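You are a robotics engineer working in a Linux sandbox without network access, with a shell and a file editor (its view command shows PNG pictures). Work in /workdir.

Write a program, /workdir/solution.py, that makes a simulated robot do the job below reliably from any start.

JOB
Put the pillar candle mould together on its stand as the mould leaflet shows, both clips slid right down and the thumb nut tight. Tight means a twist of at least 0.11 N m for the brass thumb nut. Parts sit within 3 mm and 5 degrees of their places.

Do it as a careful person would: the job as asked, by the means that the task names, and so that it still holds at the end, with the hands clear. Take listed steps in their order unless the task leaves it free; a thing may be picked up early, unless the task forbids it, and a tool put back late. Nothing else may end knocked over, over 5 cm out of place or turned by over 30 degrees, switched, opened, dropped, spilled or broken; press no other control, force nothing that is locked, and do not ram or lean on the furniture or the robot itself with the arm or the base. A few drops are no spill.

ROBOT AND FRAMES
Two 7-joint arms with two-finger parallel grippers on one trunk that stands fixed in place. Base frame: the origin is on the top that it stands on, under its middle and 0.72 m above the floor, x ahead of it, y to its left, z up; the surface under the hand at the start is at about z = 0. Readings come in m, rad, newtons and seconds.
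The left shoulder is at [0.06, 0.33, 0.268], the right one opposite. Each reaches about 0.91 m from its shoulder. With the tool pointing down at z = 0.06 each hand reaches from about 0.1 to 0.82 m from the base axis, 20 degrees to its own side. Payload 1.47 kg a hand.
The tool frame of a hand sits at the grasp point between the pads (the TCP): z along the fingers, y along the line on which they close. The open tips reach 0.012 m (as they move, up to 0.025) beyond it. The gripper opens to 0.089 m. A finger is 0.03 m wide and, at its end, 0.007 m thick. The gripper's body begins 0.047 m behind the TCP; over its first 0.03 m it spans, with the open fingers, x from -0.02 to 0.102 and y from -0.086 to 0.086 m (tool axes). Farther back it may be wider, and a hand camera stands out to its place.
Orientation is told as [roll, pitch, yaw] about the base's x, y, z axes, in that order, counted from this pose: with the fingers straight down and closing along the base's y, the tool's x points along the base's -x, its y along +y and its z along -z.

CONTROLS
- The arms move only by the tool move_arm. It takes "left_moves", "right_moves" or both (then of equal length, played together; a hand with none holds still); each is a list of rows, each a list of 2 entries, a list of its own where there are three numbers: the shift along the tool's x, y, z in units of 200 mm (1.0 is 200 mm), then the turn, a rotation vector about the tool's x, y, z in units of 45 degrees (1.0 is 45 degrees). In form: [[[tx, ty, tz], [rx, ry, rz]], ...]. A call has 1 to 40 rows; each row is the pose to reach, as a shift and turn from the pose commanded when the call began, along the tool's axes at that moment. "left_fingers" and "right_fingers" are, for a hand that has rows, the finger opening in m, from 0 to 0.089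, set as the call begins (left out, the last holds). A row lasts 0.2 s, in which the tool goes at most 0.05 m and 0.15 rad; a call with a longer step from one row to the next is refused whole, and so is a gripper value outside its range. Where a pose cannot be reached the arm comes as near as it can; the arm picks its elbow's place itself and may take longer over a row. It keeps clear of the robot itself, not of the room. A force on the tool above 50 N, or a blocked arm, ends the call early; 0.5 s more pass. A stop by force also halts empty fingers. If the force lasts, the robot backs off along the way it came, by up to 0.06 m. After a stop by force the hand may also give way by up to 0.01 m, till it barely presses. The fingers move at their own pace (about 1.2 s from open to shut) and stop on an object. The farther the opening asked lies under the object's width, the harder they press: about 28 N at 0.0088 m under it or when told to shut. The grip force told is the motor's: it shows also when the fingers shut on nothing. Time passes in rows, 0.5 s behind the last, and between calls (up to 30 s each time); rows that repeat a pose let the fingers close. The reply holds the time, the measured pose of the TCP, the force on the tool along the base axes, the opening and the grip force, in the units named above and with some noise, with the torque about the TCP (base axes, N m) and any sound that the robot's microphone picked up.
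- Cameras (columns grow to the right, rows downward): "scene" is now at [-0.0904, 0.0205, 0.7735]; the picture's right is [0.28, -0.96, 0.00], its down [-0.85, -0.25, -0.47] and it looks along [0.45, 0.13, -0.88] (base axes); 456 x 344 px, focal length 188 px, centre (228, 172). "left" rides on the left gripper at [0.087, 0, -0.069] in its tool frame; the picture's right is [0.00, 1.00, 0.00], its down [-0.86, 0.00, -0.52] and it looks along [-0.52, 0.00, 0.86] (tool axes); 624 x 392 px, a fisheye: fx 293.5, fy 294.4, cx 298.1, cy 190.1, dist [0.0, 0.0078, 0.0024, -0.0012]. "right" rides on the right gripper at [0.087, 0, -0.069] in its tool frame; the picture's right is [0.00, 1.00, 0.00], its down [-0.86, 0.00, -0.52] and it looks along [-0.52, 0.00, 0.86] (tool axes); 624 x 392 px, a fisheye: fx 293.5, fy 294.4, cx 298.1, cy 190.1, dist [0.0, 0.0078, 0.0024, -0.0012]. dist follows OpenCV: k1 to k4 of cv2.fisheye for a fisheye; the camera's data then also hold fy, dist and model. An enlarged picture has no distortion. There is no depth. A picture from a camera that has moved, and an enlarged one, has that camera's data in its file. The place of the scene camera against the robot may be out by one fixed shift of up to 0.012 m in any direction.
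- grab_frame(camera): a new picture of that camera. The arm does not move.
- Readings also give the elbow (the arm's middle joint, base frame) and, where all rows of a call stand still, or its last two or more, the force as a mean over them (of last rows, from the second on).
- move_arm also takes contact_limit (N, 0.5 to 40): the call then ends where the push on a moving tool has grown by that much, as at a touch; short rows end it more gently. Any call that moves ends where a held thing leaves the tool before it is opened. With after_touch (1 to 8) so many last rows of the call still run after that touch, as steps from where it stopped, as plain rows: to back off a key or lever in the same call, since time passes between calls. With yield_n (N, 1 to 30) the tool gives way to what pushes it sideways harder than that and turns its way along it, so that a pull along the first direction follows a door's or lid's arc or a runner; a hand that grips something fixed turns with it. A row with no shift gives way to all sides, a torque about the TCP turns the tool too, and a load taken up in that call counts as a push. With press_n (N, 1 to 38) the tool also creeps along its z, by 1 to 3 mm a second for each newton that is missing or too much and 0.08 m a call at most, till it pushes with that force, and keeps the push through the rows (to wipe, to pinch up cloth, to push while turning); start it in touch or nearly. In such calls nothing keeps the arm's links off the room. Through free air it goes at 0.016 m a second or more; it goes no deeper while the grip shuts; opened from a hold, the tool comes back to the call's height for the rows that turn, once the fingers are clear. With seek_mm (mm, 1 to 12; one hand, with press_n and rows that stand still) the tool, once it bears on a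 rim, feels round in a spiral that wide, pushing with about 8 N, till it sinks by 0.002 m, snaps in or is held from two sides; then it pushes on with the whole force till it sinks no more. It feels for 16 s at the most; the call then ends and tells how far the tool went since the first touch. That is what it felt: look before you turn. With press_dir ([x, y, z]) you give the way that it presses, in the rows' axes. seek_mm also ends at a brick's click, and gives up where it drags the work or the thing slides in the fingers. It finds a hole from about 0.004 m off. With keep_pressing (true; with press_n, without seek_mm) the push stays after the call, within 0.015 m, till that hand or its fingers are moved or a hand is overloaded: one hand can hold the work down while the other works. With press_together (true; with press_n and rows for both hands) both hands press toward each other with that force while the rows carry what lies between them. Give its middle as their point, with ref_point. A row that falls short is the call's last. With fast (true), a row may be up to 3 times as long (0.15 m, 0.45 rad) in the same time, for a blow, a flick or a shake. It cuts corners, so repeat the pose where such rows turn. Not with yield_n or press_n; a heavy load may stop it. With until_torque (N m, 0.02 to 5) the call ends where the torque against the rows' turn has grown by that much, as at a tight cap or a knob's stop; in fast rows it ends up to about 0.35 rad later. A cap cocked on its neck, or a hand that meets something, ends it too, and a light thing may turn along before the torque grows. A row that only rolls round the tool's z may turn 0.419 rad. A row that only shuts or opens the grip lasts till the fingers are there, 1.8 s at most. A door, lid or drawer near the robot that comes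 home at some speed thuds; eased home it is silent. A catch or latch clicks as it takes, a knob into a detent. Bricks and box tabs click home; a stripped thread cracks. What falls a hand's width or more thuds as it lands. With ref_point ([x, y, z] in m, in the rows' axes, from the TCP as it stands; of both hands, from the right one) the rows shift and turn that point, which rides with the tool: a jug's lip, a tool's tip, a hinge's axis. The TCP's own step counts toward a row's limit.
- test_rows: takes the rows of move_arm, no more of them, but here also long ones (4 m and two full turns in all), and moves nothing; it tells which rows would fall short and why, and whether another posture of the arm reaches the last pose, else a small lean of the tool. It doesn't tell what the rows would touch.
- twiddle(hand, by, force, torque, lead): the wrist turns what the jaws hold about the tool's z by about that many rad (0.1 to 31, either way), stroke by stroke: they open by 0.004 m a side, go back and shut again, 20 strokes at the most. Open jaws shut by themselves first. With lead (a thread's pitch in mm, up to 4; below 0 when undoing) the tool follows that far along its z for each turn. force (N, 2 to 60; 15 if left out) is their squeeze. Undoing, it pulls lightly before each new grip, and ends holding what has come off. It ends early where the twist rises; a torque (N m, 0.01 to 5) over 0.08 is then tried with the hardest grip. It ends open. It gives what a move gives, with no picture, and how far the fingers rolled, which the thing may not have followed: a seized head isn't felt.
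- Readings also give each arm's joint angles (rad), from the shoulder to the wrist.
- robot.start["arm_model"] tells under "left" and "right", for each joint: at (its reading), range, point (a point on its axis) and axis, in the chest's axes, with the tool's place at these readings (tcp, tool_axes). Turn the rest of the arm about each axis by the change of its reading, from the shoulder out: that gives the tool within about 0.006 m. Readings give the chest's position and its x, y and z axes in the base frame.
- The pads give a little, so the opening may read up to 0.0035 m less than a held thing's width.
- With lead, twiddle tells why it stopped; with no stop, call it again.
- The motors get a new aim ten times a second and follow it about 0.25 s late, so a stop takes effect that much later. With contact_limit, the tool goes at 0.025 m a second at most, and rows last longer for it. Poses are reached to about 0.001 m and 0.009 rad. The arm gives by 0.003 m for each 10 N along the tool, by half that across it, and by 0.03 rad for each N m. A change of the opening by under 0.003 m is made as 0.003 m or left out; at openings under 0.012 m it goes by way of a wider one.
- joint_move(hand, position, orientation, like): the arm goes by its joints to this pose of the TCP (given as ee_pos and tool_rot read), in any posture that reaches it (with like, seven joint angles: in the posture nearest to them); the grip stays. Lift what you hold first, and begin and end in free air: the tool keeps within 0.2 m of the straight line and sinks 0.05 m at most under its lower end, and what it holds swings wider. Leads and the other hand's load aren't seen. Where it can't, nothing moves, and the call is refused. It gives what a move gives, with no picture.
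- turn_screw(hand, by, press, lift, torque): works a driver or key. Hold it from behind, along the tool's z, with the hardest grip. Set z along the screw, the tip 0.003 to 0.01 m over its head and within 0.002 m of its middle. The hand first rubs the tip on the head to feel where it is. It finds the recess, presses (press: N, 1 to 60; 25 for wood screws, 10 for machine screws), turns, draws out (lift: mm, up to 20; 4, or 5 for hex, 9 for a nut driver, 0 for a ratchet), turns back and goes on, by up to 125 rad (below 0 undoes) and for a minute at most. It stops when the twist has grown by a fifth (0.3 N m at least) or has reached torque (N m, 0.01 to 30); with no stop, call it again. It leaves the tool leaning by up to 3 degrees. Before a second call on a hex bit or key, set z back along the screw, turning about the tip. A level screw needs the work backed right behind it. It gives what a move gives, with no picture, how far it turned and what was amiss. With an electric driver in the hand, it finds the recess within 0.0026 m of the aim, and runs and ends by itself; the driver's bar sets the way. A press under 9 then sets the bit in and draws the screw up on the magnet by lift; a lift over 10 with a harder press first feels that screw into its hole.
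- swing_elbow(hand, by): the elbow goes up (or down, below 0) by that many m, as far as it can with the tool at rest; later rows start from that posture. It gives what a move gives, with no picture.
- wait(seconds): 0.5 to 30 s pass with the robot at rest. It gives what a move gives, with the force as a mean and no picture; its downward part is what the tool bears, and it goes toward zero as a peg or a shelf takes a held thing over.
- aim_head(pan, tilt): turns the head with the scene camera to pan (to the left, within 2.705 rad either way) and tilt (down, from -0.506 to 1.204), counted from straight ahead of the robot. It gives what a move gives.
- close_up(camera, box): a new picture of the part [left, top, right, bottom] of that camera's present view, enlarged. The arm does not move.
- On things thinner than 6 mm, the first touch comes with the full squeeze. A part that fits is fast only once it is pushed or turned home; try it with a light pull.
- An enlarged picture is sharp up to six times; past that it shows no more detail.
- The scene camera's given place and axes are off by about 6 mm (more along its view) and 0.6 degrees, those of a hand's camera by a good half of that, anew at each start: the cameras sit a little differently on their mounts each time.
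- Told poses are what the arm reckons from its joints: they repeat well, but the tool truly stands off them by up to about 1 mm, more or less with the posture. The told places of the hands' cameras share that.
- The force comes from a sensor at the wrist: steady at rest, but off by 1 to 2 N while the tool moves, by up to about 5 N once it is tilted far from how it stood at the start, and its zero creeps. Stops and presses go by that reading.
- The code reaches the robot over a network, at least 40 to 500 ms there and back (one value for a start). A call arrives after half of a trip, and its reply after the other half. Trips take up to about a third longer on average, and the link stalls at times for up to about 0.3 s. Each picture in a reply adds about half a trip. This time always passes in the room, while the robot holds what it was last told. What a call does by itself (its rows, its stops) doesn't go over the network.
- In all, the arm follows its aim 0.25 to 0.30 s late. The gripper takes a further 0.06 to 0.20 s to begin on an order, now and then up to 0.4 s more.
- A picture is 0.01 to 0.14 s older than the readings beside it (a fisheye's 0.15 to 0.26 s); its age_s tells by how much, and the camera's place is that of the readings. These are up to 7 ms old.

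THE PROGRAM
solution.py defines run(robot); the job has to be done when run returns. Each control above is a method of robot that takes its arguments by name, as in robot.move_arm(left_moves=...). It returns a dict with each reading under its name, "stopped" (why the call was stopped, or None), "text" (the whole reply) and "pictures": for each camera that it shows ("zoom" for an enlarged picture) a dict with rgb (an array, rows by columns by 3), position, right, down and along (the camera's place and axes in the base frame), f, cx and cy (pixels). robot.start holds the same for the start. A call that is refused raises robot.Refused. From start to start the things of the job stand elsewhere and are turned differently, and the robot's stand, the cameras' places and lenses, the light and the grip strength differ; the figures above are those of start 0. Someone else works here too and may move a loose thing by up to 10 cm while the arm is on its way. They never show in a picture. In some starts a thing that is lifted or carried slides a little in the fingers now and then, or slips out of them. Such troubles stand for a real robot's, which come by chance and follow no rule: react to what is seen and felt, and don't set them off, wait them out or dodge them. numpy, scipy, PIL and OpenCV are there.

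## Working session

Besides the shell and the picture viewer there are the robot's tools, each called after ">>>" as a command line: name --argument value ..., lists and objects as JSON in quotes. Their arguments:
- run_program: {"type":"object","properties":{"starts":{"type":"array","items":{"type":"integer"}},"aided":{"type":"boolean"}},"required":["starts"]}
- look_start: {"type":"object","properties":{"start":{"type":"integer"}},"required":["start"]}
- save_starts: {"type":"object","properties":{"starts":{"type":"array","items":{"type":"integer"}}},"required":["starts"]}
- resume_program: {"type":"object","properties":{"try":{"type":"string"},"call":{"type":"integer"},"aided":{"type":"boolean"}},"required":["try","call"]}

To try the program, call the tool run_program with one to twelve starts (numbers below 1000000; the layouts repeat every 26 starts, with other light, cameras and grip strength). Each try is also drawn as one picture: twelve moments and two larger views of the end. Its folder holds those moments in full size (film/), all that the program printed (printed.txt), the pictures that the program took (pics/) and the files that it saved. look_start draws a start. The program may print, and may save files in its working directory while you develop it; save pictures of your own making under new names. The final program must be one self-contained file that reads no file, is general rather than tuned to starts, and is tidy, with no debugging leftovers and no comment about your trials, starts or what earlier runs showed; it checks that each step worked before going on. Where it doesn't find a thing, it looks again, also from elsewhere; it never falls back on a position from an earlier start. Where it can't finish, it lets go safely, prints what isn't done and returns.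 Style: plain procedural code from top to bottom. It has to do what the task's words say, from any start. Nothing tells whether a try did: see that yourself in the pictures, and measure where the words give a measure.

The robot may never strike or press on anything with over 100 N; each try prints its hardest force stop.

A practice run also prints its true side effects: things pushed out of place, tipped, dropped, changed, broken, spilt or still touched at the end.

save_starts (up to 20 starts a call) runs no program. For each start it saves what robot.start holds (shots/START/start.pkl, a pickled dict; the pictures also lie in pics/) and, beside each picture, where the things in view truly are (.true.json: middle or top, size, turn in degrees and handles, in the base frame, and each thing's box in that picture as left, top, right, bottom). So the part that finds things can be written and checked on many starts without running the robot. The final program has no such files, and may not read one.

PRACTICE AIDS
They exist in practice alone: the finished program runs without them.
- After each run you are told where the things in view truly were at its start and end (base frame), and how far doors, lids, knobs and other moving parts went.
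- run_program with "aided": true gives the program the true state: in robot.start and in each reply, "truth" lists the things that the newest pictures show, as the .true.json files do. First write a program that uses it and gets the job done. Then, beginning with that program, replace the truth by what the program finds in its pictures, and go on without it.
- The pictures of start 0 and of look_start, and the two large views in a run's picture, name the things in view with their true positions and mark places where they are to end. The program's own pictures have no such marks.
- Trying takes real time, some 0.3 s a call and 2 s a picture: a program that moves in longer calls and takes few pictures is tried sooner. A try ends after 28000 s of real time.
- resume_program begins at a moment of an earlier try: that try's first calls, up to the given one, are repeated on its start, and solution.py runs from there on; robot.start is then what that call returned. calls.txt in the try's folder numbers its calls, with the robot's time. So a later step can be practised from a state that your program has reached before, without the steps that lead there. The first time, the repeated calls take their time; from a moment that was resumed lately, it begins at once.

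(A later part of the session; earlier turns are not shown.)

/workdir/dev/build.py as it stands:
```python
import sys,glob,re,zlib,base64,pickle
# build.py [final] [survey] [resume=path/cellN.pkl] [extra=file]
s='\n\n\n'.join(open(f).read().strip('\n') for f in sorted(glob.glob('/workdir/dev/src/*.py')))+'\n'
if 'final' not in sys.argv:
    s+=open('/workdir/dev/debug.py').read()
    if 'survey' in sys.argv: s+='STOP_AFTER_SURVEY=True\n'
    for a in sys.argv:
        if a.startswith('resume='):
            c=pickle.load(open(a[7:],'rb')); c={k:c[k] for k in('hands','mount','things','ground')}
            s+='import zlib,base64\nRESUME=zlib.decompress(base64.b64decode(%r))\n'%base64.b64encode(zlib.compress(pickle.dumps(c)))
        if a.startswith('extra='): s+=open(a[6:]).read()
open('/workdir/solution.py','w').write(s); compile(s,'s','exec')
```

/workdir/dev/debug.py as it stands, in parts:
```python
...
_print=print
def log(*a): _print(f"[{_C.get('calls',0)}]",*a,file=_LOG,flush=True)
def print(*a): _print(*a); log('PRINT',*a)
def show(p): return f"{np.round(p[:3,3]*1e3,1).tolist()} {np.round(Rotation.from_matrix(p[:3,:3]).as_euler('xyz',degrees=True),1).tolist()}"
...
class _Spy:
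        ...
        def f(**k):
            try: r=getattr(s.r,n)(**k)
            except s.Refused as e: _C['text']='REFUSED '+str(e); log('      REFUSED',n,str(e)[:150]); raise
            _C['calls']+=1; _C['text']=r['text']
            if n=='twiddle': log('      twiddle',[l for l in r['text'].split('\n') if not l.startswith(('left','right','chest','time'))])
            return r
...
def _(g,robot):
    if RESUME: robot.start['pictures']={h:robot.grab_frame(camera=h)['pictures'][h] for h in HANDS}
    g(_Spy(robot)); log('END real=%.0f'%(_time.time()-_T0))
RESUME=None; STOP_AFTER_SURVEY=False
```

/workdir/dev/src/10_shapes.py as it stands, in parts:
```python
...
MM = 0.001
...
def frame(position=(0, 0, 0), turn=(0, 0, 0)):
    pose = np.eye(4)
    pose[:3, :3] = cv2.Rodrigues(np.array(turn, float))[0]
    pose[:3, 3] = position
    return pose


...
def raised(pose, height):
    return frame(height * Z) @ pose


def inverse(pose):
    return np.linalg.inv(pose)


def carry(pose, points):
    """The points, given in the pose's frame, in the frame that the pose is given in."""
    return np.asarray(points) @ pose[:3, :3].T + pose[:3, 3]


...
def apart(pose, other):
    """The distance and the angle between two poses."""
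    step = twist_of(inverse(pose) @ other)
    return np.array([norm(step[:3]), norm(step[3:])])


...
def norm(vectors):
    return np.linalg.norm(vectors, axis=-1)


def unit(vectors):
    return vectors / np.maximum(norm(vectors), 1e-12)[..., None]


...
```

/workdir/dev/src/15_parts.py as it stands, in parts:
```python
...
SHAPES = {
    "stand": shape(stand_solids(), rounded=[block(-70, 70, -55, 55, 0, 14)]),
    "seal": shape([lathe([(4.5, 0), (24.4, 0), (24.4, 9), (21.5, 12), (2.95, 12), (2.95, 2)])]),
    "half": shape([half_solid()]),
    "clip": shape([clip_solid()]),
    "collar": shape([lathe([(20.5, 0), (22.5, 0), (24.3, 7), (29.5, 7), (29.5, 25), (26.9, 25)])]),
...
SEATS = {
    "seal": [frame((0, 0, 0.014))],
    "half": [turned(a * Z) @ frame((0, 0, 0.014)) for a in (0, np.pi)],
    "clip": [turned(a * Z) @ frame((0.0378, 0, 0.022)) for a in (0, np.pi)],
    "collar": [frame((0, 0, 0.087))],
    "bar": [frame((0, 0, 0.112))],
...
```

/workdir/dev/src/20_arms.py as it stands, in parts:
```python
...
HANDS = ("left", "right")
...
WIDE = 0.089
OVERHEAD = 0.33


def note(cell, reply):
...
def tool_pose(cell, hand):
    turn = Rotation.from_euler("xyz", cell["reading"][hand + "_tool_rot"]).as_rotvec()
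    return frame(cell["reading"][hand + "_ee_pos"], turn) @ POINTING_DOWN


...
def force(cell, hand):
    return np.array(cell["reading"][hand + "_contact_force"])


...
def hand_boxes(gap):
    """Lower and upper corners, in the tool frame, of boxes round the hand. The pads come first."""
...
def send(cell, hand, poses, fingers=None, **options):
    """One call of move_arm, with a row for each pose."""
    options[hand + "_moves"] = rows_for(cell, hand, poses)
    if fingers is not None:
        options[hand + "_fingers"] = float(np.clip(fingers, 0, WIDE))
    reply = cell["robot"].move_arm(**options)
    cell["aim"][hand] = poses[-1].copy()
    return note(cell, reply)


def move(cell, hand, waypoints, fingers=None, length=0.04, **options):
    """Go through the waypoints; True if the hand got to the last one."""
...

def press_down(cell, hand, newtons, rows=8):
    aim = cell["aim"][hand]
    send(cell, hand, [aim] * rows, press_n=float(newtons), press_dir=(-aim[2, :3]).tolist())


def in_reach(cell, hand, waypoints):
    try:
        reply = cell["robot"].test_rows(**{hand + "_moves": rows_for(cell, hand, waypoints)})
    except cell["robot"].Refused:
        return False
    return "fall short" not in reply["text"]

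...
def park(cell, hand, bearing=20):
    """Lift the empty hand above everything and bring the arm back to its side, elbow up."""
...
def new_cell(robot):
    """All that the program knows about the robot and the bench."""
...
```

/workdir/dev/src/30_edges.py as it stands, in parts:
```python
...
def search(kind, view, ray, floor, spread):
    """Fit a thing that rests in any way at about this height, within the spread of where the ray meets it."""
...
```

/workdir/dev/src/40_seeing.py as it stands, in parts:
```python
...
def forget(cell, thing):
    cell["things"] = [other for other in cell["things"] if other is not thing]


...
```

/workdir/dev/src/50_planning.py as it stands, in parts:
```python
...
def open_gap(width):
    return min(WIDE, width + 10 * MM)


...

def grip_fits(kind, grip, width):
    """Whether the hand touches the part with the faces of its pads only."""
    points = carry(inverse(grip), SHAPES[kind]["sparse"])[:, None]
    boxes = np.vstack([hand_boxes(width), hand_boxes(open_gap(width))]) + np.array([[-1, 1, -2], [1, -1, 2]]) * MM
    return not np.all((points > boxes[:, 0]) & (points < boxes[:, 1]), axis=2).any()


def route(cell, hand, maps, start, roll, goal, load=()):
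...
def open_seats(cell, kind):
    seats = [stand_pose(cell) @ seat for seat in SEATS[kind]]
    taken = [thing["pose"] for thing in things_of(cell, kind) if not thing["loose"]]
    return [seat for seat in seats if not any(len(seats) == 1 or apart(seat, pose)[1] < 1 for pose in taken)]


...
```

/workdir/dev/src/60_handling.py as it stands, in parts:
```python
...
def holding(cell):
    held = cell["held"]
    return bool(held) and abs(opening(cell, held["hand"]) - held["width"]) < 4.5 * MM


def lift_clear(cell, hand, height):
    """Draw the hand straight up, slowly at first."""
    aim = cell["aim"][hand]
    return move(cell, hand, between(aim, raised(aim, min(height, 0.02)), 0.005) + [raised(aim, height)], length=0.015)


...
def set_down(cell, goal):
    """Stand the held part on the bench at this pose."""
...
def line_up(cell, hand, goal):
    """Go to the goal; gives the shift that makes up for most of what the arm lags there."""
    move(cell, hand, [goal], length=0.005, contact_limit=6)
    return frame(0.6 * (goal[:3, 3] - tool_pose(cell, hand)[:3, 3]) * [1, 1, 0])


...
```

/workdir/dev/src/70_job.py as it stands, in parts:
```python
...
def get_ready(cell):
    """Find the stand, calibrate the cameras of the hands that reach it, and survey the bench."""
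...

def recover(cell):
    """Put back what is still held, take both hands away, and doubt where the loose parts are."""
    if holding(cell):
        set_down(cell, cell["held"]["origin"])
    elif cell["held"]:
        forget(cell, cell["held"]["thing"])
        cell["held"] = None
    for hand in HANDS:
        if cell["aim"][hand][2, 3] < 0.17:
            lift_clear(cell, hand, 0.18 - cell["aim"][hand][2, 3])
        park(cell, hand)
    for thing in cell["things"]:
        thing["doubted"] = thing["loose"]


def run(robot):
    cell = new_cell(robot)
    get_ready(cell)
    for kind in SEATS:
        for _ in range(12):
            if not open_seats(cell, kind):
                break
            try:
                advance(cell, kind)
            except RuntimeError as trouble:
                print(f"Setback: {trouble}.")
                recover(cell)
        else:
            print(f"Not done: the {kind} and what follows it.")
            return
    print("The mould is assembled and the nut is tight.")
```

```bash
cd /workdir/dev && cat src/60_handling.py; sed -n 70,400p ../runs/016_start16/log.txt | cut -c1-170 | grep -v "^\[[0-9]*\] move" | head -70
```

```text
# ---------------------------------------------------------------- handling the parts

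def holding(cell):
    held = cell["held"]
    return bool(held) and abs(opening(cell, held["hand"]) - held["width"]) < 4.5 * MM


def lift_clear(cell, hand, height):
    """Draw the hand straight up, slowly at first."""
    aim = cell["aim"][hand]
    return move(cell, hand, between(aim, raised(aim, min(height, 0.02)), 0.005) + [raised(aim, height)], length=0.015)


def inspect_ends(cell, thing):
    """Look at a lying part from both its ends until it is clear which of them is the top."""
    middle, maps = points_of(thing, "middle"), surroundings(cell, None)
    hand = min(cell["hands"], key=lambda hand: norm(middle - shoulder(cell, hand)))
    yaw = heading(thing["pose"][:3, 2])
    cell["focus"] = thing
    for turn, tilt in ((0, 0), (180, 0), (35, 15), (215, 15), (-35, 15), (145, 15), (70, -20), (-110, -20)):
        goal = frame(middle, (yaw + turn * DEG) * Z) @ turned(np.pi * X) @ turned(tilt * DEG * Y) @ frame((0.04, 0, -0.1))
        goal = raised(goal, max(0, 0.02 - headroom(maps["travel"], goal, np.vstack(hand_points(WIDE, WIDE)))))
        if thing["sureness"] < SURE and can_visit(cell, hand, maps, [goal]):
            travel(cell, hand, maps, goal, WIDE)
            expect(measure(cell, hand, thing) is not False, f"the {thing['kind']} is no longer where it was")
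    thing["inspected"] = True
    park(cell, hand)


def pick_up(cell, plan):
    """Look again from just above, then grip the part and lift it. False if it lies too far off for the plan."""
    hand, thing, grip, width, maps = (plan[key] for key in ("hand", "thing", "grip", "width", "maps"))
    planned, gap, name = thing["pose"], open_gap(width), thing["kind"]
    lowest = carry(planned @ grip, np.vstack(hand_points(width, gap)))[:, 2].min()
    cell["focus"] = thing
    travel(cell, hand, maps, raised(planned @ grip, max(0.05, 0.1 - lowest)), WIDE)
    for other in neighbours(cell, thing, 0.2):
        expect(measure(cell, hand, other) is not False, f"a {other['kind']} is no longer where it was")
    expect(measure(cell, hand, thing, 3 * MM, 3 * DEG), f"the {name} is no longer where it was")
    goal = thing["pose"] @ grip
    goal = raised(goal, np.clip(0.8 * MM - headroom(maps["fingers"], goal, hand_points(width, gap)[0]), 0, MM))
    if any(apart(planned, thing["pose"]) > [6 * MM, 6 * DEG]) or not hand_fits(maps, goal, width, gap, 0.3 * MM):
        return False
    move(cell, hand, [raised(goal, cell["aim"][hand][2, 3] - goal[2, 3])])
    set_fingers(cell, hand, gap)
    move(cell, hand, [goal], length=0.005, contact_limit=6)
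    expect(apart(goal, tool_pose(cell, hand))[0] < 2.5 * MM, f"the fingers met something on the way to the {name}")
    there = measure(cell, hand, thing)
    expect(there is not False and apart(goal, thing["pose"] @ grip)[0] < 4 * MM, f"the {name} is not between the fingers")
    set_fingers(cell, hand, max(0, width - 10 * MM))
    cell["held"] = dict(plan, grip=inverse(thing["pose"]) @ tool_pose(cell, hand), origin=thing["pose"])
    expect(holding(cell), f"the fingers missed the {name}")
    expect(lift_clear(cell, hand, 0.03) and holding(cell), f"the {name} slipped out as it was lifted")
    return True


def measure_held(cell):
    """Measure how the part sits in the fingers now. The rubber seal is a little squashed there."""
    held = cell["held"]
    hand, thing = held["hand"], held["thing"]
    expect(holding(cell), f"the {thing['kind']} slipped out of the fingers")
    model = SHAPES[thing["kind"]]
    if thing["kind"] == "seal":
        squash = np.eye(3) - (1 - opening(cell, hand) / held["width"]) * np.outer(held["grip"][:3, 1], held["grip"][:3, 1])
        model = dict(model, points=model["points"] @ squash, triangles=model["triangles"] @ squash)
    thing["pose"] = tool_pose(cell, hand) @ inverse(held["grip"])
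    seen = measure(cell, hand, thing, 2 * MM, 3 * DEG, model) or measure(cell, hand, thing, 5 * MM, 10 * DEG, model)
    expect(seen, f"the {thing['kind']} can't be made out in the fingers")
    held["grip"] = inverse(thing["pose"]) @ tool_pose(cell, hand)


def let_go(cell, rise=0.06):
    """Open the fingers, draw the hand up and see where the part stays."""
    held, cell["held"] = cell["held"], None
    hand, thing = held["hand"], held["thing"]
    thing["pose"] = tool_pose(cell, hand) @ inverse(held["grip"])
    set_fingers(cell, hand, open_gap(held["width"]))
    lift_clear(cell, hand, rise)
    set_fingers(cell, hand, WIDE)
    return measure(cell, hand, thing, 3 * MM, 4 * DEG)


def set_down(cell, goal):
    """Stand the held part on the bench at this pose."""
    held = cell["held"]
    hand = held["hand"]
    travel(cell, hand, held["maps"], raised(goal @ held["grip"], 0.03))
    measure_held(cell)
    move(cell, hand, [raised(goal @ held["grip"], 0.03)])
    if move(cell, hand, [raised(goal @ held["grip"], 4 * MM)], length=0.004, contact_limit=5):
        move(cell, hand, [raised(goal @ held["grip"], -3 * MM)], length=0.001, contact_limit=3)
    expect(let_go(cell, 0.08), f"the {held['thing']['kind']} did not stay where it was put")


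def sight_stand(cell, hand):
    """How the stand lies against its known pose, as this hand sees it from here."""
    stand = things_of(cell, "stand")[0]
    known = stand["pose"]
    expect(measure(cell, hand, stand, MM, 0.3 * DEG) is not False, "the stand is no longer where it was")
    seen, stand["pose"] = stand["pose"], known
    return frame(carry(seen, 0.05 * Z) - carry(known, 0.05 * Z))


def line_up(cell, hand, goal):
    """Go to the goal; gives the shift that makes up for most of what the arm lags there."""
    move(cell, hand, [goal], length=0.005, contact_limit=6)
    return frame(0.6 * (goal[:3, 3] - tool_pose(cell, hand)[:3, 3]) * [1, 1, 0])


def lower_into(cell, goal, mouth):
    """Lower the held part to its goal; it meets its guide at the mouth's height above that. True if it got there."""
    held = cell["held"]
    hand, kind, end = held["hand"], held["thing"]["kind"], goal @ held["grip"]
    outward = unit(goal[:3, 1] * [1, 1, 0]) * (kind == "half")
    move(cell, hand, [frame(5 * MM * outward) @ raised(end, cell["aim"][hand][2, 3] - end[2, 3])])
    if kind == "half" and not move(cell, hand, [frame(5 * MM * outward) @ raised(end, 0.03)], contact_limit=5):
        return False
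    end = line_up(cell, hand, frame(0.8 * MM * outward) @ raised(end, mouth + 3 * MM)) @ end
    if kind == "seal":
        move(cell, hand, [raised(end, -8 * MM)], length=0.0015, contact_limit=40)
    elif move(cell, hand, [raised(end, max(0, mouth - 0.01))], length=0.0015, contact_limit=7):
        move(cell, hand, [end], length=0.004, contact_limit=25)
        if kind != "nut":
            press_down(cell, hand, 15 if kind == "clip" else 6, 5)
    return tool_pose(cell, hand)[2, 3] - end[2, 3] < {"seal": 14 * MM, "nut": 3 * MM}.get(kind, 1.5 * MM)


def fit_on(cell, plan):
    """Take the held part over its seat, measure both, lower it in and let go."""
    hand, thing, kind = plan["hand"], plan["thing"], plan["thing"]["kind"]
    height = (inverse(stand_pose(cell)) @ plan["goal"])[2, 3]
    mouth = {"half": 0.026, "clip": 0.094, "collar": 0.094}.get(kind, ROD_TIP) - height
    hover = (0.094 if kind == "clip" else ROD_TIP) + 0.012 - height
    travel(cell, hand, plan["maps"], raised(plan["goal"] @ cell["held"]["grip"], hover))
    for x, y in ((0, 0), (0, 0), (0.7, 0), (-0.7, 0), (0, 0.8), (1.3, -0.4), (-1.3, -0.4)):
        goal = sight_stand(cell, hand) @ plan["goal"] @ frame((x * MM, y * MM, 0))
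        measure_held(cell)
        expect(all(apart(plan["grip"], cell["held"]["grip"]) < [12 * MM, 20 * DEG]), f"the {kind} has slid too far")
        if lower_into(cell, goal, mouth) or not holding(cell):
            expect(let_go(cell), f"the {kind} did not stay on the stand")
            return
        lift_clear(cell, hand, hover - (tool_pose(cell, hand) @ inverse(cell["held"]["grip"]) - goal)[2, 3])
    raise RuntimeError(f"the {kind} does not go in")


def seat_error(cell, thing):
    """How far a part is from its nearest seat: level distance, height and angle."""
    kind, middle, errors = thing["kind"], SHAPES[thing["kind"]]["middle"], []
    for seat, spin in product(SEATS[kind], (0, np.pi) if kind == "bar" else (0,)):
        seat = stand_pose(cell) @ seat @ turned(spin * Z)
        seat = spun_like(seat, thing["pose"]) if kind in ROUND else seat
        offset = carry(thing["pose"], middle) - carry(seat, middle)
        errors.append(np.array([norm(offset[:2]), abs(offset[2]), apart(seat, thing["pose"])[1]]))
    return min(errors, key=lambda error: error @ [1, 1, 0.03])


def seated(cell, thing):
    return all(seat_error(cell, thing) < [2.3 * MM, 2.3 * MM, 3 * DEG])


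def on_rod(cell, thing):
    return all(seat_error(cell, thing)[::2] < [3 * MM, 15 * DEG]) and thing["pose"][2, 3] < ROD_TIP


def push_seal_down(cell, seal):
    """The seal grips the rod: push it home with the finger tips astride the rod and the hand leaning clear."""
    seat, gap, maps = stand_pose(cell) @ SEATS["seal"][0], 0.016, surroundings(cell, seal)
    poses = [raised(seat, 0.012) @ turned(yaw * DEG * Z) @ turned(np.pi * X) @ turned(tilt * DEG * Y)
             @ frame((np.sign(tilt) * 0.016, 0, -tip_reach(gap))) for yaw in range(0, 360, 15) for tilt in (45, -39)]
    hand, goal = reach_with_empty_hand(cell, maps, poses, gap)
    travel(cell, hand, maps, raised(goal, 0.125), gap)
    goal = line_up(cell, hand, raised(goal, seal["pose"][2, 3] - seat[2, 3] + 3 * MM)) @ goal
    move(cell, hand, [goal], length=0.003)
    for _ in range(3):
        press_down(cell, hand, np.clip(force(cell, hand)[2] + 12, 20, 38), 10)
        if tool_pose(cell, hand)[2, 3] < goal[2, 3] + MM:
            break
    move(cell, hand, [raised(goal, 0.125)], length=0.01)
    set_fingers(cell, hand, WIDE)
    seal["pose"] = spun_like(seat, seal["pose"])
    expect(measure(cell, hand, seal), "the seal is not at the foot of the rod")
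    park(cell, hand)


def screw_down(cell, nut):
    """Take the nut from straight above, run it down the thread and tighten it."""
    seat, gap, maps = stand_pose(cell) @ SEATS["nut"][0], 0.036, surroundings(cell, nut)
    grip = turned(np.pi * X) @ frame(-(tip_reach(0.026) + 4 * MM) * Z)
    hand, goal = reach_with_empty_hand(cell, maps, [seat @ turned(yaw * DEG * Z) @ grip for yaw in range(0, 360, 15)], gap)
    for _ in range(8):
        travel(cell, hand, maps, raised(goal, 0.035), 0.06)
        expect(measure(cell, hand, nut) and on_rod(cell, nut), "the nut is not on the rod")
        set_fingers(cell, hand, gap)
        onto = frame(points_of(nut, "middle") - carry(seat, SHAPES["nut"]["middle"])) @ goal
        onto = line_up(cell, hand, raised(onto, 0.012)) @ onto
        expect(move(cell, hand, [onto], length=0.004, contact_limit=6), "the fingers met something beside the nut")
        reply = note(cell, cell["robot"].twiddle(hand=hand, by=25, lead=0.8, torque=NUT_TORQUE))
        lift_clear(cell, hand, 0.03)
        if "torque" in (reply["stopped"] or ""):
            set_fingers(cell, hand, 0.06)
            expect(measure(cell, hand, nut) and seated(cell, nut), "the nut is tight before it is down")
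            park(cell, hand)
            return
    raise RuntimeError("the nut does not get tight")
[137]       move left [255.4, -40.4, 94.2] err [0.4, -0.7, 0.4] F [-1.8, 2.2, 7.0] open 0.0803 {'press_n': 6.0} elbow 0.56
[141]     m031 half  0.86 d=1.7mm 2.8deg [234.7, -40.0, 14.2] [-0.2, 0.1, -89.5] sure 288 
[142] ADVANCE half t=319.7 real=305
[142] ADVANCE clip t=319.7 real=305
[143] fitting_plan clip [287.2, -178.6, 7.1] [0.0, -0.0, -81.1] 2.6s right w 19 grip [13.0, 0.0, 59.5] [-180.0, 0.0, -180.0] goal [235.0, -77.2, 22.1] [0.0, 0.0, -90.0] t
[143]   pick_up
[145]     m032 clip  0.95 d=1.6mm 0.9deg [297.1, -243.8, 5.9] [0.0, -0.2, -81.6]  
[146]     m033 bar  0.99 d=0.9mm 0.1deg [183.4, -219.0, 6.3] [0.2, -0.2, 49.4] sure 80 
[147]     m034 clip  0.85 d=1.2mm 0.5deg [287.4, -179.6, 6.3] [0.0, -0.0, -81.6]  
[151]     m035 clip  0.83 d=0.6mm 0.3deg [287.4, -179.9, 5.9] [0.0, -0.2, -81.3]  
[153]   fit_on
[155]     m036 stand  0.90 d=0.6mm 0.1deg [234.8, -39.9, 0.3] [0.0, -0.0, 89.9]  
[156]     m037 clip held 0.82 d=0.8mm 0.2deg [234.9, -77.1, 106.4] [-0.3, -0.0, -89.6]  
[156]   lower_into
[159]       move right [235.0, -90.5, 153.8] err [0.5, 0.3, 10.0] F [-0.4, 0.2, 0.5] open 0.0189 {'contact_limit': 7} elbow 0.55 stopped in row 6 (right hand): the force 
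[159]   lower_into FALSE
[161]     m038 stand  0.90 d=0.5mm 0.1deg [234.6, -39.6, -0.1] [0.0, -0.0, 90.0]  
[162]     m039 clip held 0.82 d=0.8mm 0.1deg [234.2, -77.8, 105.5] [-0.3, -0.1, -90.1]  
[162]   lower_into
[165]       move right [234.4, -90.4, 153.9] err [-0.4, -0.1, 9.9] F [-0.2, 0.5, 0.2] open 0.0189 {'contact_limit': 7} elbow 0.55 stopped in row 6 (right hand): the force
[165]   lower_into FALSE
[167]     m040 stand  0.90 d=0.3mm 0.0deg [234.9, -39.7, 0.1] [-0.0, -0.0, 90.0]  
[168]     m041 clip held 0.83 d=0.1mm 0.3deg [234.2, -77.6, 105.4] [0.0, -0.1, -90.1]  
[168]   lower_into
[173]       move right [236.0, -90.1, 81.5] err [0.8, 1.0, -0.5] F [-3.3, -5.0, 15.2] open 0.0189 {'press_n': 15.0} elbow 0.56
[175]       move right [234.8, -91.5, 136.0] err [-0.4, -0.4, -6.0] F [-0.2, 0.8, -0.5] open 0.0291 {} elbow 0.55
[177]     m042 clip  0.87 d=0.3mm 0.6deg [236.1, -76.9, 21.8] [0.1, 0.0, -90.5]  
[178] ADVANCE clip t=381.2 real=377
[178] ADVANCE clip t=381.2 real=377
[179] fitting_plan clip [297.1, -243.8, 5.9] [0.0, -0.2, -81.6] 0.7s right w 19 grip [11.6, 0.0, 58.8] [180.0, 15.0, 0.0] goal [235.0, -1.6, 22.1] [0.0, 0.0, 90.0] tilts 
[179]   pick_up
[181]     m043 bar  1.00 d=0.3mm 0.2deg [183.6, -219.0, 6.1] [0.2, 0.0, 49.5] sure 120 
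[181]     unseen nut
[182]     m044 clip  0.92 d=0.9mm 1.1deg [296.9, -242.9, 6.1] [-0.1, 0.9, -81.4]  
[186]     m045 clip  0.93 d=0.6mm 0.4deg [296.9, -242.4, 5.8] [0.0, 1.2, -81.7]  
[188]   fit_on
[191]     m046 stand  0.63 d=0.2mm 0.1deg [234.8, -39.6, 0.1] [-0.0, 0.1, 90.0]  
[192]     m047 clip held 0.90 d=1.9mm 0.6deg [234.8, 0.8, 106.5] [-0.1, -0.4, 90.2]  
[192]   lower_into
[197]       move right [235.4, 9.0, 81.1] err [0.4, 1.2, 0.4] F [-2.9, -3.7, 15.7] open 0.0189 {'press_n': 15.0} elbow 0.55
[199]       move right [235.0, 8.3, 135.4] err [-0.0, 0.5, -5.3] F [-0.3, 0.3, -0.2] open 0.0291 {} elbow 0.56
[201]     m048 clip  0.91 d=2.3mm 0.7deg [235.1, -2.5, 20.8] [-0.0, -0.5, 90.0]  
[202] ADVANCE clip t=432.4 real=439
[202] ADVANCE collar t=432.4 real=439
[203] fitting_plan collar [195.4, 247.6, 5.8] [0.1, -0.1, -6.2] 1.3s left w 59 grip [3.1, -1.8, 29.6] [-180.0, 15.0, -30.0] goal [235.0, -39.4, 87.1] [0.0, 0.0, -60.0] ti
[203]   pick_up
[205]     m049 collar  0.97 d=1.1mm 0.1deg [194.7, 247.1, 6.6] [0.0, -0.1, -6.2]  
[209]     m050 collar  0.97 d=0.8mm 0.1deg [194.4, 247.5, 6.0] [0.1, -0.1, -6.2]  
[211]   fit_on
[213]     m051 stand  0.71 d=0.3mm 0.1deg [234.9, -39.5, 0.4] [0.0, -0.1, 90.1]  
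[214]     m052 collar held 0.89 d=1.1mm 0.2deg [232.4, -40.2, 144.7] [-0.1, -0.3, -60.3]  
[214]   lower_into
[219]       move left [235.7, -43.6, 116.8] err [0.9, -0.2, -0.0] F [0.0, 1.2, 6.2] open 0.058 {'press_n': 6.0} elbow 0.55
[221]       move left [234.7, -42.9, 174.3] err [-0.1, 0.5, -2.5] F [-0.2, 0.1, -0.2] open 0.0691 {} elbow 0.56
[223]     m053 collar  0.98 d=0.2mm 0.3deg [235.6, -40.0, 87.2] [0.0, 0.0, -60.3]  
[224]       move left [315.1, 422.9, 328.2] err [1.2, 0.5, -1.8] F [-0.1, 0.0, 0.1] open 0.0887 {} elbow 0.47
[224] ADVANCE collar t=477.4 real=489
[224] ADVANCE bar t=477.4 real=489
[225] fitting_plan bar [183.6, -219.0, 6.1] [0.2, 0.0, 49.5] 1.9s right w 16 grip [6.7, 0.0, 30.1] [180.0, 15.0, 0.0] goal [235.0, -39.4, 112.1] [0.0, 0.0, 90.0] tilts [1
[225]   pick_up
[227]     m054 nut  0.89 d=0.8mm 0.1deg [216.0, -367.6, 3.8] [18.9, -0.2, 8.8]  
[228]     m055 bar  0.99 d=0.5mm 0.3deg [183.2, -219.2, 5.9] [0.1, -0.2, 49.4] sure 162 
[232]     m056 bar  0.99 d=0.4mm 0.1deg [182.9, -219.4, 5.7] [0.1, -0.2, 49.4] sure 198 
[234]   fit_on
[236]     m057 stand  0.68 d=0.2mm 0.2deg [234.9, -39.6, -0.0] [-0.0, -0.2, 90.0]  
[237]     m058 bar held 0.99 d=0.5mm 0.1deg [235.0, -39.5, 144.0] [0.1, -0.2, 89.7] sure 198 
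[237]   lower_into
[242]       move right [235.3, -32.2, 142.7] err [0.4, 0.5, 0.2] F [0.2, -0.1, 4.1] open 0.0161 {'press_n': 6.0} elbow 0.56
[244]       move right [234.9, -33.1, 199.6] err [0.0, -0.4, -2.9] F [-0.5, 0.4, -0.5] open 0.0257 {} elbow 0.56
[246]     m059 bar  0.94 d=0.4mm 0.3deg [235.0, -39.0, 112.1] [-0.0, -0.3, 90.2] sure 222 
```

```bash
cd /workdir/dev && cat > ed.py <<'EOF'
import re
def sub(f,a,b,n=1):
    p='/workdir/dev/'+f if '/' in f or f=='debug.py' else __import__('glob').glob('/workdir/dev/src/%s*.py'%f)[0]
    s=open(p).read(); assert s.count(a)>=1,('NOT FOUND',f,a[:60]); assert n==0 or s.count(a)==n,('COUNT',s.count(a),a[:60]); open(p,'w').write(s.replace(a,b))
def func(f,name,new):
    p=__import__('glob').glob('/workdir/dev/src/%s*.py'%f)[0]; s=open(p).read()
    m=re.search(r'^def %s\(.*?(?=^\S(?<!\))|\Z)'%name,s[s.index('def %s('%name):][0:0]+s,flags=re.S|re.M)
    i=s.index('\ndef %s('%name)+1; m=re.search(r'\n\n\n(?=\S)|\n*\Z',s[i:]); j=i+m.start()
    open(p,'w').write(s[:i]+new.strip('\n')+s[j:] if new.strip() else s[:i]+s[j:].lstrip('\n'))
EOF
python3 - <<'EOF'
from ed import *
func('20','note','''
def note(cell, reply, pressing=None):
    """Keep a reply's readings, and follow them with the commanded poses where a hand was stopped or crept on."""
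    cell["reading"] = reply
    for hand in HANDS:
        now = tool_pose(cell, hand)
        aim = cell["aim"].setdefault(hand, now)
        unloaded = carry(now, -ARM_GIVE * (force(cell, hand) @ now[:3, :3]))
        if hand == pressing or norm(aim[:3, 3] - [now[:3, 3], unloaded]).min() > 1.5 * MM:
            aim[:3, 3] = unloaded if norm(force(cell, hand)) > 3 else now[:3, 3]
        if apart(aim, now)[1] > 0.02:
            aim[:3, :3] = now[:3, :3]
    return reply
''')
sub('20','OVERHEAD = 0.33\n','OVERHEAD = 0.33\nARM_GIVE = np.array([0.15, 0.15, 0.3]) * MM\n')
sub('20','    return note(cell, reply)\n\n\ndef move','    return note(cell, reply, hand if "press_n" in options else None)\n\n\ndef move')
func('20','press_down','''
def press_down(cell, hand, newtons, rows=8):
    """Push straight down with this force, then take the load off again."""
    aim = cell["aim"][hand]
    send(cell, hand, [aim] * rows, press_n=float(newtons), press_dir=(-aim[2, :3]).tolist())


def relax(cell, hand):
    """Command the hand to where it is, which takes the load off it."""
    send(cell, hand, [tool_pose(cell, hand)] * 2)
'''.replace('Push straight down with this force, then take the load off again.','Push straight down with this force.'))
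func('50','grip_fits','''
def grip_fits(kind, grip, width):
    """Whether the hand touches the part with the faces of its pads only."""
    points = carry(inverse(grip), SHAPES[kind]["sparse"])[:, None]
    boxes = np.vstack([hand_boxes(width), hand_boxes(open_gap(width))]) + np.array([[-1, 1, -2], [1, -1, 2]]) * MM
    return not any(np.all((some > boxes[:, 0]) & (some < boxes[:, 1]), axis=2).any() for some in (points[::17], points))
''')
func('60','lower_into','''
def lower_into(cell, goal, mouth):
    """Lower the held part to its goal; it meets its guide at the mouth's height above that. True if it got there."""
    held = cell["held"]
    hand, kind, end = held["hand"], held["thing"]["kind"], goal @ held["grip"]
    outward = {"half": unit(goal[:3, 1] * [1, 1, 0]), "clip": goal[:3, 0]}.get(kind, 0 * X)

    def beside(millimetres, height):
        return frame(millimetres * MM * outward + height * Z) @ end

    move(cell, hand, [beside(5 if kind == "half" else 1.5, cell["aim"][hand][2, 3] - end[2, 3])])
    if kind == "half" and not move(cell, hand, [beside(5, 0.03)], contact_limit=5):
        return False
    end = line_up(cell, hand, beside(0.8 if kind == "half" else 1.5, mouth + 3 * MM)) @ end
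    entry = [beside(0, max(0, mouth - 0.01))]
    if kind == "clip":
        # Its back passes outside the flanges, then slides along them so that its lips get behind the beads.
        entry = [beside(1.5, mouth - 2 * MM), beside(-1, mouth - 2 * MM), beside(-1, mouth - 8 * MM)] + entry
    if kind == "seal":
        move(cell, hand, [raised(end, -8 * MM)], length=0.0015, contact_limit=40)
    elif move(cell, hand, entry, length=0.0015, contact_limit=12 if kind == "clip" else 7):
        move(cell, hand, [end], length=0.004, contact_limit=25)
        if kind != "nut":
            press_down(cell, hand, 15 if kind == "clip" else 6, 5)
    short = tool_pose(cell, hand)[2, 3] - end[2, 3]
    relax(cell, hand)
    return short < {"seal": 14 * MM, "nut": 3 * MM}.get(kind, 1.5 * MM)
''')
func('70','recover','''
def recover(cell):
    """Put back what is still held, take both hands away, and doubt where the loose parts are."""
    for thing in cell["things"]:
        thing["doubted"] = thing["loose"]
    if holding(cell):
        set_down(cell, cell["held"]["origin"])
    elif cell["held"]:
        forget(cell, cell["held"]["thing"])
        cell["held"] = None
    for hand in HANDS:
        if cell["aim"][hand][2, 3] < 0.17:
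            lift_clear(cell, hand, 0.18 - cell["aim"][hand][2, 3])
        park(cell, hand)


def attempt(cell, action, *arguments):
    """Do this, and say what went wrong if it fails. True if it went well."""
    try:
        action(cell, *arguments)
    except Exception as trouble:
        print(f"Setback: {trouble}.")
        return False
    return True


def persist(cell, tries, done, action, *arguments):
    """Repeat the action until done() holds, tidying up after each setback."""
    for _ in range(tries):
        if not done() and not attempt(cell, action, *arguments):
            attempt(cell, recover) or attempt(cell, recover)
    return done()
''')
func('70','run','''
def run(robot):
    cell = new_cell(robot)
    get_ready(cell)
    for kind in SEATS:
        if not persist(cell, 12, lambda: not open_seats(cell, kind), advance, kind):
            print(f"Not done: the {kind} and what follows it.")
            return
    print("The mould is assembled and the nut is tight.")
''')
sub('debug.py',"def print(*a): _print(*a); log('PRINT',*a)","""import sys as _sys, traceback as _tb
def print(*a):
    _print(*a); log('PRINT',*a); e=_sys.exc_info()[1]
    if e is not None:
        _C['setbacks']=_C.get('setbacks',0)+1
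        if not isinstance(e,RuntimeError): log('TRACE',' | '.join(f'{f.name}:{f.lineno}' for f in _tb.extract_tb(e.__traceback__) if f.name not in('_','<lambda>')),repr(e)[:200])
        if _C['setbacks']>MAX_SETBACKS: log('GIVE UP'); raise KeyboardInterrupt""")
sub('debug.py',"    g(_Spy(robot)); log('END real=%.0f'%(_time.time()-_T0))","    try: g(_Spy(robot))\n    except KeyboardInterrupt: pass\n    log('END real=%.0f'%(_time.time()-_T0))")
sub('debug.py',"RESUME=None; STOP_AFTER_SURVEY=False","RESUME=None; STOP_AFTER_SURVEY=False; MAX_SETBACKS=5")
EOF
cd /workdir && python3 dev/build.py && python3 -c "import solution" && tail -n 22 runs/016_start16/log.txt | cut -c1-200
```

```text
[244]       move right [234.9, -33.1, 199.6] err [0.0, -0.4, -2.9] F [-0.5, 0.4, -0.5] open 0.0257 {} elbow 0.56
[246]     m059 bar  0.94 d=0.4mm 0.3deg [235.0, -39.0, 112.1] [-0.0, -0.3, 90.2] sure 222 
[247] ADVANCE bar t=524.8 real=546
[247] ADVANCE nut t=524.8 real=546
[248] fitting_plan nut [216.0, -367.6, 3.8] [18.9, -0.2, 8.8] 1.3s right w 26 grip [-0.0, 0.0, 27.4] [180.0, 0.0, -90.0] goal [235.0, -39.4, 126.1] [0.0, 0.0, 150.0] tilts [19, 0]
[248]   pick_up
[250]     m060 nut  0.90 d=1.1mm 1.0deg [216.4, -368.4, 4.5] [19.9, -0.4, 8.7]  
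[254]     m061 nut  0.94 d=0.5mm 1.0deg [216.4, -368.9, 4.2] [18.9, -0.2, 8.8]  
[256]   fit_on
[258]     m062 stand  0.71 d=0.3mm 0.2deg [234.8, -39.6, 0.1] [0.1, 0.1, 90.0]  
[259]     m063 nut held 0.96 d=0.5mm 0.3deg [234.5, -39.3, 143.5] [-0.2, 0.0, 150.2]  
[259]   lower_into
[267]     m064 nut  0.91 d=0.5mm 0.1deg [235.1, -39.1, 127.2] [-0.1, 0.1, 150.1]  
[268] ADVANCE nut t=568.9 real=592
[268]   screw_down
[271]     m065 nut  0.94 d=0.4mm 0.2deg [235.1, -39.5, 126.9] [-0.1, -0.1, 150.1]  
[275]       twiddle ['fingers rolled: 19.199', 'strokes: 7']
[279]     m066 nut  0.92 d=2.6mm 0.1deg [234.7, -39.5, 124.3] [-0.1, -0.0, 150.1]  
[283]       twiddle ['fingers rolled: 18.343', 'strokes: 8', 'stopped: the twist at the wrist rose to the torque asked for']
[286]     m067 nut  0.94 d=2.1mm 0.1deg [235.1, -39.9, 122.2] [-0.1, -0.1, 150.1]  
[289] PRINT The mould is assembled and the nut is tight.
[289] END real=885
```

>>> run_program --starts '[5,7,18,0]'

```text
start 5: the program ran to its end; ended at 860 s after 357 calls; force stops 0; side effects: none; picture: runs/017_start5/film.png
truly, at the start (base frame, m): red rubber seal middle [0.309, 0.228, 0.012], turned 69.0 degrees; mould half middle [0.272, 0.294, 0.046], turned -174.0 degrees; blue mould clip middle [0.36, -0.314, 0.041], turned -89.0 degrees; mould half middle [0.428, 0.247, 0.014], turned 97.0 degrees; blue mould clip middle [0.359, -0.249, 0.041], turned -89.0 degrees; yellow pouring collar middle [0.22, 0.228, 0.019], turned 7.0 degrees; centring bar middle [0.214, -0.374, 0.009], turned -62.0 degrees; brass thumb nut middle [0.303, -0.402, 0.012], turned 27.0 degrees; mould clip board middle [0.31, -0.315, 0.012], turned -89.0 degrees; mould leaflet middle [0.588, -0.389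, 0.133], turned -86.0 degrees; mould stand middle [0.285, -0.09, 0.066], turned -90.0 degrees
truly, at the end (base frame, m): red rubber seal middle [0.285, -0.09, 0.02], turned 44.0 degrees; mould half middle [0.299, -0.091, 0.054], turned -91.0 degrees; blue mould clip middle [0.285, -0.052, 0.057], turned 89.0 degrees; mould half middle [0.271, -0.09, 0.054], turned 89.0 degrees; blue mould clip middle [0.284, -0.128, 0.057], turned -90.0 degrees; yellow pouring collar middle [0.286, -0.091, 0.099], turned -79.0 degrees; centring bar middle [0.285, -0.09, 0.117], turned -90.0 degrees; brass thumb nut middle [0.285, -0.09, 0.128], turned 73.0 degrees; sticky-footed wick middle [0.25, 0.451, 0.037], turned 0.0 degrees; drilled craft stick middle [0.37, 0.448, 0.015], turned -90.0 degrees; sticky-footed wick middle [0.25, 0.497, 0.037], turned 0.0 degrees; drilled craft stick middle [0.37, 0.496, 0.015], turned -90.0 degrees; sticky-footed wick middle [0.25, 0.543, 0.037], turned 0.0 degrees; drilled craft stick middle [0.37, 0.544, 0.015], turned -90.0 degrees; stick board middle [0.37, 0.52, 0.007], turned -90.0 degrees; mould clip board middle [0.31, -0.315, 0.012], turned -89.0 degrees
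Setback: the fingers met something on the way to the half.
Setback: the nut slipped out as it was lifted.
The mould is assembled and the nut is tight.

start 7: the program ran to its end; ended at 724 s after 308 calls; force stops 0; side effects: none; picture: runs/017_start7/film.png
truly, at the start (base frame, m): red rubber seal middle [0.275, -0.184, 0.012], turned 173.0 degrees; mould half middle [0.121, 0.004, 0.046], turned 69.0 degrees; blue mould clip middle [0.25, -0.635, 0.041], turned -80.0 degrees; mould half middle [0.262, -0.048, 0.046], turned 0.0 degrees; blue mould clip middle [0.239, -0.571, 0.041], turned -80.0 degrees; yellow pouring collar middle [0.14, -0.093, 0.019], turned -126.0 degrees; centring bar middle [0.124, -0.684, 0.011], turned -58.0 degrees; brass thumb nut middle [0.18, -0.703, 0.012], turned 10.0 degrees; mould clip board middle [0.201, -0.643, 0.012], turned -80.0 degrees; mould shell board middle [0.197, -0.084, 0.003], turned -95.0 degrees; drilled craft stick middle [0.27, 0.148, 0.015], turned -90.0 degrees; drilled craft stick middle [0.27, 0.196, 0.015], turned -90.0 degrees; stick board middle [0.27, 0.22, 0.007], turned -90.0 degrees; sticky-footed wick middle [0.15, 0.151, 0.037], turned 0.0 degrees; drilled craft stick middle [0.27, 0.244, 0.015], turned -90.0 degrees; sticky-footed wick middle [0.15, 0.197, 0.037], turned 0.0 degrees
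truly, at the end (base frame, m): red rubber seal middle [0.185, -0.39, 0.02], turned 15.0 degrees; mould half middle [0.428, -0.107, 0.04], turned 151.0 degrees; blue mould clip middle [0.25, -0.635, 0.041], turned -80.0 degrees; mould half middle [0.198, -0.39, 0.054], turned -90.0 degrees; blue mould clip middle [0.239, -0.571, 0.041], turned -80.0 degrees; yellow pouring collar middle [0.14, -0.093, 0.019], turned -126.0 degrees; centring bar middle [0.124, -0.684, 0.011], turned -58.0 degrees; brass thumb nut middle [0.18, -0.703, 0.012], turned 10.0 degrees; drilled craft stick middle [0.27, 0.292, 0.015], turned -90.0 degrees; mould stand middle [0.184, -0.39, 0.066], turned -90.0 degrees; pouring board middle [0.2, 0.5, 0.009], turned -90.0 degrees; drilled craft stick middle [0.27, 0.244, 0.015], turned -90.0 degrees; sticky-footed wick middle [0.15, 0.289, 0.037], turned 0.0 degrees; stick board middle [0.27, 0.22, 0.007], turned -90.0 degrees; drilled craft stick middle [0.27, 0.196, 0.015], turned -90.0 degrees; sticky-footed wick middle [0.15, 0.243, 0.037], turned 0.0 degrees
Not done: the half and what follows it.

start 18: the program ran to its end; ended at 613 s after 349 calls; force stops 0; side effects: none; picture: runs/017_start18/film.png
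truly, at the start (base frame, m): red rubber seal middle [0.357, 0.165, 0.012], turned -153.0 degrees; mould half middle [0.217, 0.3, 0.046], turned -155.0 degrees; blue mould clip middle [0.31, -0.3, 0.041], turned -90.0 degrees; mould half middle [0.329, 0.209, 0.027], turned -12.0 degrees; blue mould clip middle [0.31, -0.235, 0.041], turned -90.0 degrees; yellow pouring collar middle [0.226, 0.21, 0.019], turned -96.0 degrees; centring bar middle [0.289, -0.366, 0.011], turned 107.0 degrees; brass thumb nut middle [0.203, -0.419, 0.006], turned 50.0 degrees; mould leaflet middle [0.532, -0.33, 0.133], turned -82.0 degrees; mould stand middle [0.235, -0.09, 0.066], turned -90.0 degrees; mould clip board middle [0.26, -0.3, 0.012], turned -90.0 degrees; mould shell board middle [0.273, 0.211, 0.003], turned -96.0 degrees
truly, at the end (base frame, m): red rubber seal middle [0.235, -0.09, 0.02], turned 165.0 degrees; mould half middle [0.249, -0.09, 0.054], turned -90.0 degrees; blue mould clip middle [0.31, -0.3, 0.041], turned -90.0 degrees; mould half middle [0.494, 0.265, 0.014], turned 164.0 degrees; blue mould clip middle [0.31, -0.235, 0.041], turned -90.0 degrees; yellow pouring collar middle [0.226, 0.21, 0.019], turned -96.0 degrees; centring bar middle [0.289, -0.366, 0.011], turned 107.0 degrees; brass thumb nut middle [0.203, -0.419, 0.006], turned 50.0 degrees; drilled craft stick middle [0.32, 0.448, 0.015], turned -90.0 degrees; drilled craft stick middle [0.32, 0.496, 0.015], turned -90.0 degrees; sticky-footed wick middle [0.2, 0.451, 0.037], turned 0.0 degrees; sticky-footed wick middle [0.2, 0.497, 0.037], turned 0.0 degrees; drilled craft stick middle [0.32, 0.544, 0.015], turned -90.0 degrees; mould leaflet middle [0.532, -0.33, 0.133], turned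 -82.0 degrees; stick board middle [0.32, 0.52, 0.007], turned -90.0 degrees; sticky-footed wick middle [0.2, 0.543, 0.037], turned 0.0 degrees
Setback: the arm was stopped on its way.
Setback: there is no way to grip the half.
Setback: there is no way to grip the half.
Setback: there is no way to grip the half.
Setback: there is no way to grip the half.
Setback: there is no way to grip the half.

start 0: the program ran to its end; ended at 889 s after 346 calls; force stops 0; side effects: none; picture: runs/017_start0/film.png
truly, at the start (base frame, m): red rubber seal middle [0.244, 0.215, 0.012], turned -67.0 degrees; mould half middle [0.175, 0.335, 0.04], turned 83.0 degrees; blue mould clip middle [0.299, -0.232, 0.041], turned -87.0 degrees; mould half middle [0.312, 0.218, 0.046], turned -79.0 degrees; blue mould clip middle [0.296, -0.167, 0.041], turned -87.0 degrees; yellow pouring collar middle [0.307, 0.326, 0.016], turned -17.0 degrees; centring bar middle [0.181, -0.164, 0.011], turned 24.0 degrees; brass thumb nut middle [0.242, -0.261, 0.012], turned -87.0 degrees; mould leaflet middle [0.526, -0.309, 0.133], turned -95.0 degrees; mould clip board middle [0.249, -0.234, 0.012], turned -87.0 degrees; mould shell board middle [0.273, 0.2, 0.003], turned -64.0 degrees; mould stand middle [0.235, -0.04, 0.066], turned -90.0 degrees
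truly, at the end (base frame, m): red rubber seal middle [0.235, -0.04, 0.02], turned -135.0 degrees; mould half middle [0.221, -0.041, 0.054], turned 90.0 degrees; blue mould clip middle [0.235, -0.002, 0.057], turned 90.0 degrees; mould half middle [0.249, -0.041, 0.054], turned -90.0 degrees; blue mould clip middle [0.234, -0.079, 0.057], turned -90.0 degrees; yellow pouring collar middle [0.235, -0.04, 0.099], turned -90.0 degrees; centring bar middle [0.235, -0.04, 0.117], turned 90.0 degrees; brass thumb nut middle [0.235, -0.04, 0.128], turned -100.0 degrees; drilled craft stick middle [0.32, 0.498, 0.015], turned -90.0 degrees; sticky-footed wick middle [0.2, 0.501, 0.037], turned 0.0 degrees; drilled craft stick middle [0.32, 0.546, 0.015], turned -90.0 degrees; mould leaflet middle [0.526, -0.309, 0.133], turned -95.0 degrees; sticky-footed wick middle [0.2, 0.547, 0.037], turned 0.0 degrees; stick board middle [0.32, 0.57, 0.007], turned -90.0 degrees; drilled craft stick middle [0.32, 0.594, 0.015], turned -90.0 degrees; sticky-footed wick middle [0.2, 0.593, 0.037], turned 0.0 degrees
Setback: the arm was stopped on its way.
Setback: there is no way to grip the half.
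The mould is assembled and the nut is tight.
```

```bash
cd /workdir && cat > dev/brief.sh <<'EOF'
#!/bin/bash
# brief.sh run [pattern] : key events
grep -E "${2:-plan |FAILED|FALSE|PRINT|TRACE|FOUND|REFUSED|stopped|END|inspect}" /workdir/runs/$1/log.txt | sed -E 's/ +/ /g; s/\.0([],])/\1/g; s/, /,/g' | cut -c1-${3:-210}
EOF
chmod +x dev/brief.sh; dev/brief.sh 017_start5
```

```text
[60] FOUND ['stand','socket','clip','socket','clip','bar','nut','seal','collar','half','half'] MISSING []
[61] fitting_plan seal [310,226.4,6.1] [0.1,-0.2,-11.9] 1.2s left w 49 grip [-0,-0,24.8] [-180,0,-15] goal [284.9,-90,112] [0,0,-45.1] tilts [0,0]
[93] inspect_ends
[93] fitting_plan half [388.5,241,-0.2] [89.8,-0.3,97.2] 1.0s NONE
[94] fitting_plan half [271.3,307.7,5.8] [0.1,0.1,-173.6] 20.2s left w 80 grip [0,6.5,68.5] [180,15,90] goal [285.1,-90,15.4] [-3,0,-90.1] tilts [15,18]
[119] fitting_plan half [387.1,240.3,1.2] [90.1,0.4,97.1] 0.3s NONE
[120] shifting_plan half [387.1,240.3,1.2] [90.1,0.4,97.1] 3.4s left w 80 grip [-0,21.6,71.4] [180,-60,-90] goal [439.7,68.5,0] [0,0,120] tilts [30,60]
[125] move left [460.1,250.5,46] err [0.3,-0.3,23.4] F [0.9,-0.1,0.8] open 0.0888 {'contact_limit': 6} elbow 0.51 stopped in row 17 (left hand): the force on the tool changed by as much as was asked; the comman
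[125] PRINT Setback: the fingers met something on the way to the half.
[132] m028 half 0.24 d=12.8mm 18.6deg [389.1,241.7,0.3] [89.4,0.4,97.2] sure 140 FAILED
[151] inspect_ends
[151] fitting_plan half [403.3,288.9,1] [90.3,-0.1,99] 0.2s NONE
[152] shifting_plan half [403.3,288.9,1] [90.3,-0.1,99] 2.9s left w 80 grip [-0,21.5,35.7] [180,-60,-90] goal [509.4,143.4,0] [0,0,135] tilts [30,60]
[165] move left [493.5,128.1,38.5] err [0,0.4,3.6] F [-0.2,0.3,-1] open 0.0805 {'contact_limit': 3} elbow 0.50 stopped in row 6 (left hand): the force on the tool changed by as much as was asked; the commanded 
[173] fitting_plan half [509.2,144.2,1] [0,-0.1,134.7] 1.8s left w 80 grip [0,12.8,84.4] [180,15,-90] goal [284.7,-90,15.4] [-3,0,89.9] tilts [15,12]
[197] fitting_plan clip [359.3,-249.6,5.6] [0,-0.1,-88.8] 3.1s right w 19 grip [13,0,59.5] [-180,0,-180] goal [284.8,-127.8,22] [0,0,-90.1] tilts [0,0]
[222] fitting_plan clip [359.9,-313.7,6.4] [0,-0.2,-89.4] 1.0s right w 19 grip [11.6,0,58.8] [180,15,0] goal [285,-52.2,22] [0,0,89.9] tilts [15,15]
[249] fitting_plan collar [220.7,227.3,6.6] [-0,0,-3.6] 1.3s left w 59 grip [3.6,0,29.6] [180,15,0] goal [284.9,-90,87] [0,0,-90.1] tilts [15,15]
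[272] fitting_plan bar [215.2,-373.5,4] [-8.5,4.6,117.5] 1.9s right w 76 grip [0,-4.5,22.9] [180,30,-90] goal [284.9,-90,112] [0,0,89.9] tilts [22,30]
[295] fitting_plan nut [303,-400.6,6.6] [0,-0,-2.4] 1.3s right w 26 grip [-0,-0,27.4] [-180,0,-15] goal [284.9,-90,126] [0,0,59.9] tilts [0,0]
[303] move right [303.2,-401.8,64.3] err [-0.4,-0.1,-0] F [-0.6,-0.2,0.1] open 0.0157 {} elbow 0.56 stopped in row 6 (right hand): the held thing left the tool; the commanded pose is now the measured one
[303] PRINT Setback: the nut slipped out as it was lifted.
[314] fitting_plan nut [303.8,-401.4,8.3] [-0.7,-0.2,9] 0.8s right w 26 grip [-0,-0,25.9] [180,0,-30] goal [284.9,-90,126] [0,0,74.9] tilts [1,0]
[350] twiddle ['fingers rolled: 18.309','strokes: 8','stopped: the twist at the wrist rose to the torque asked for']
[357] PRINT The mould is assembled and the nut is tight.
[357] END real=999
```

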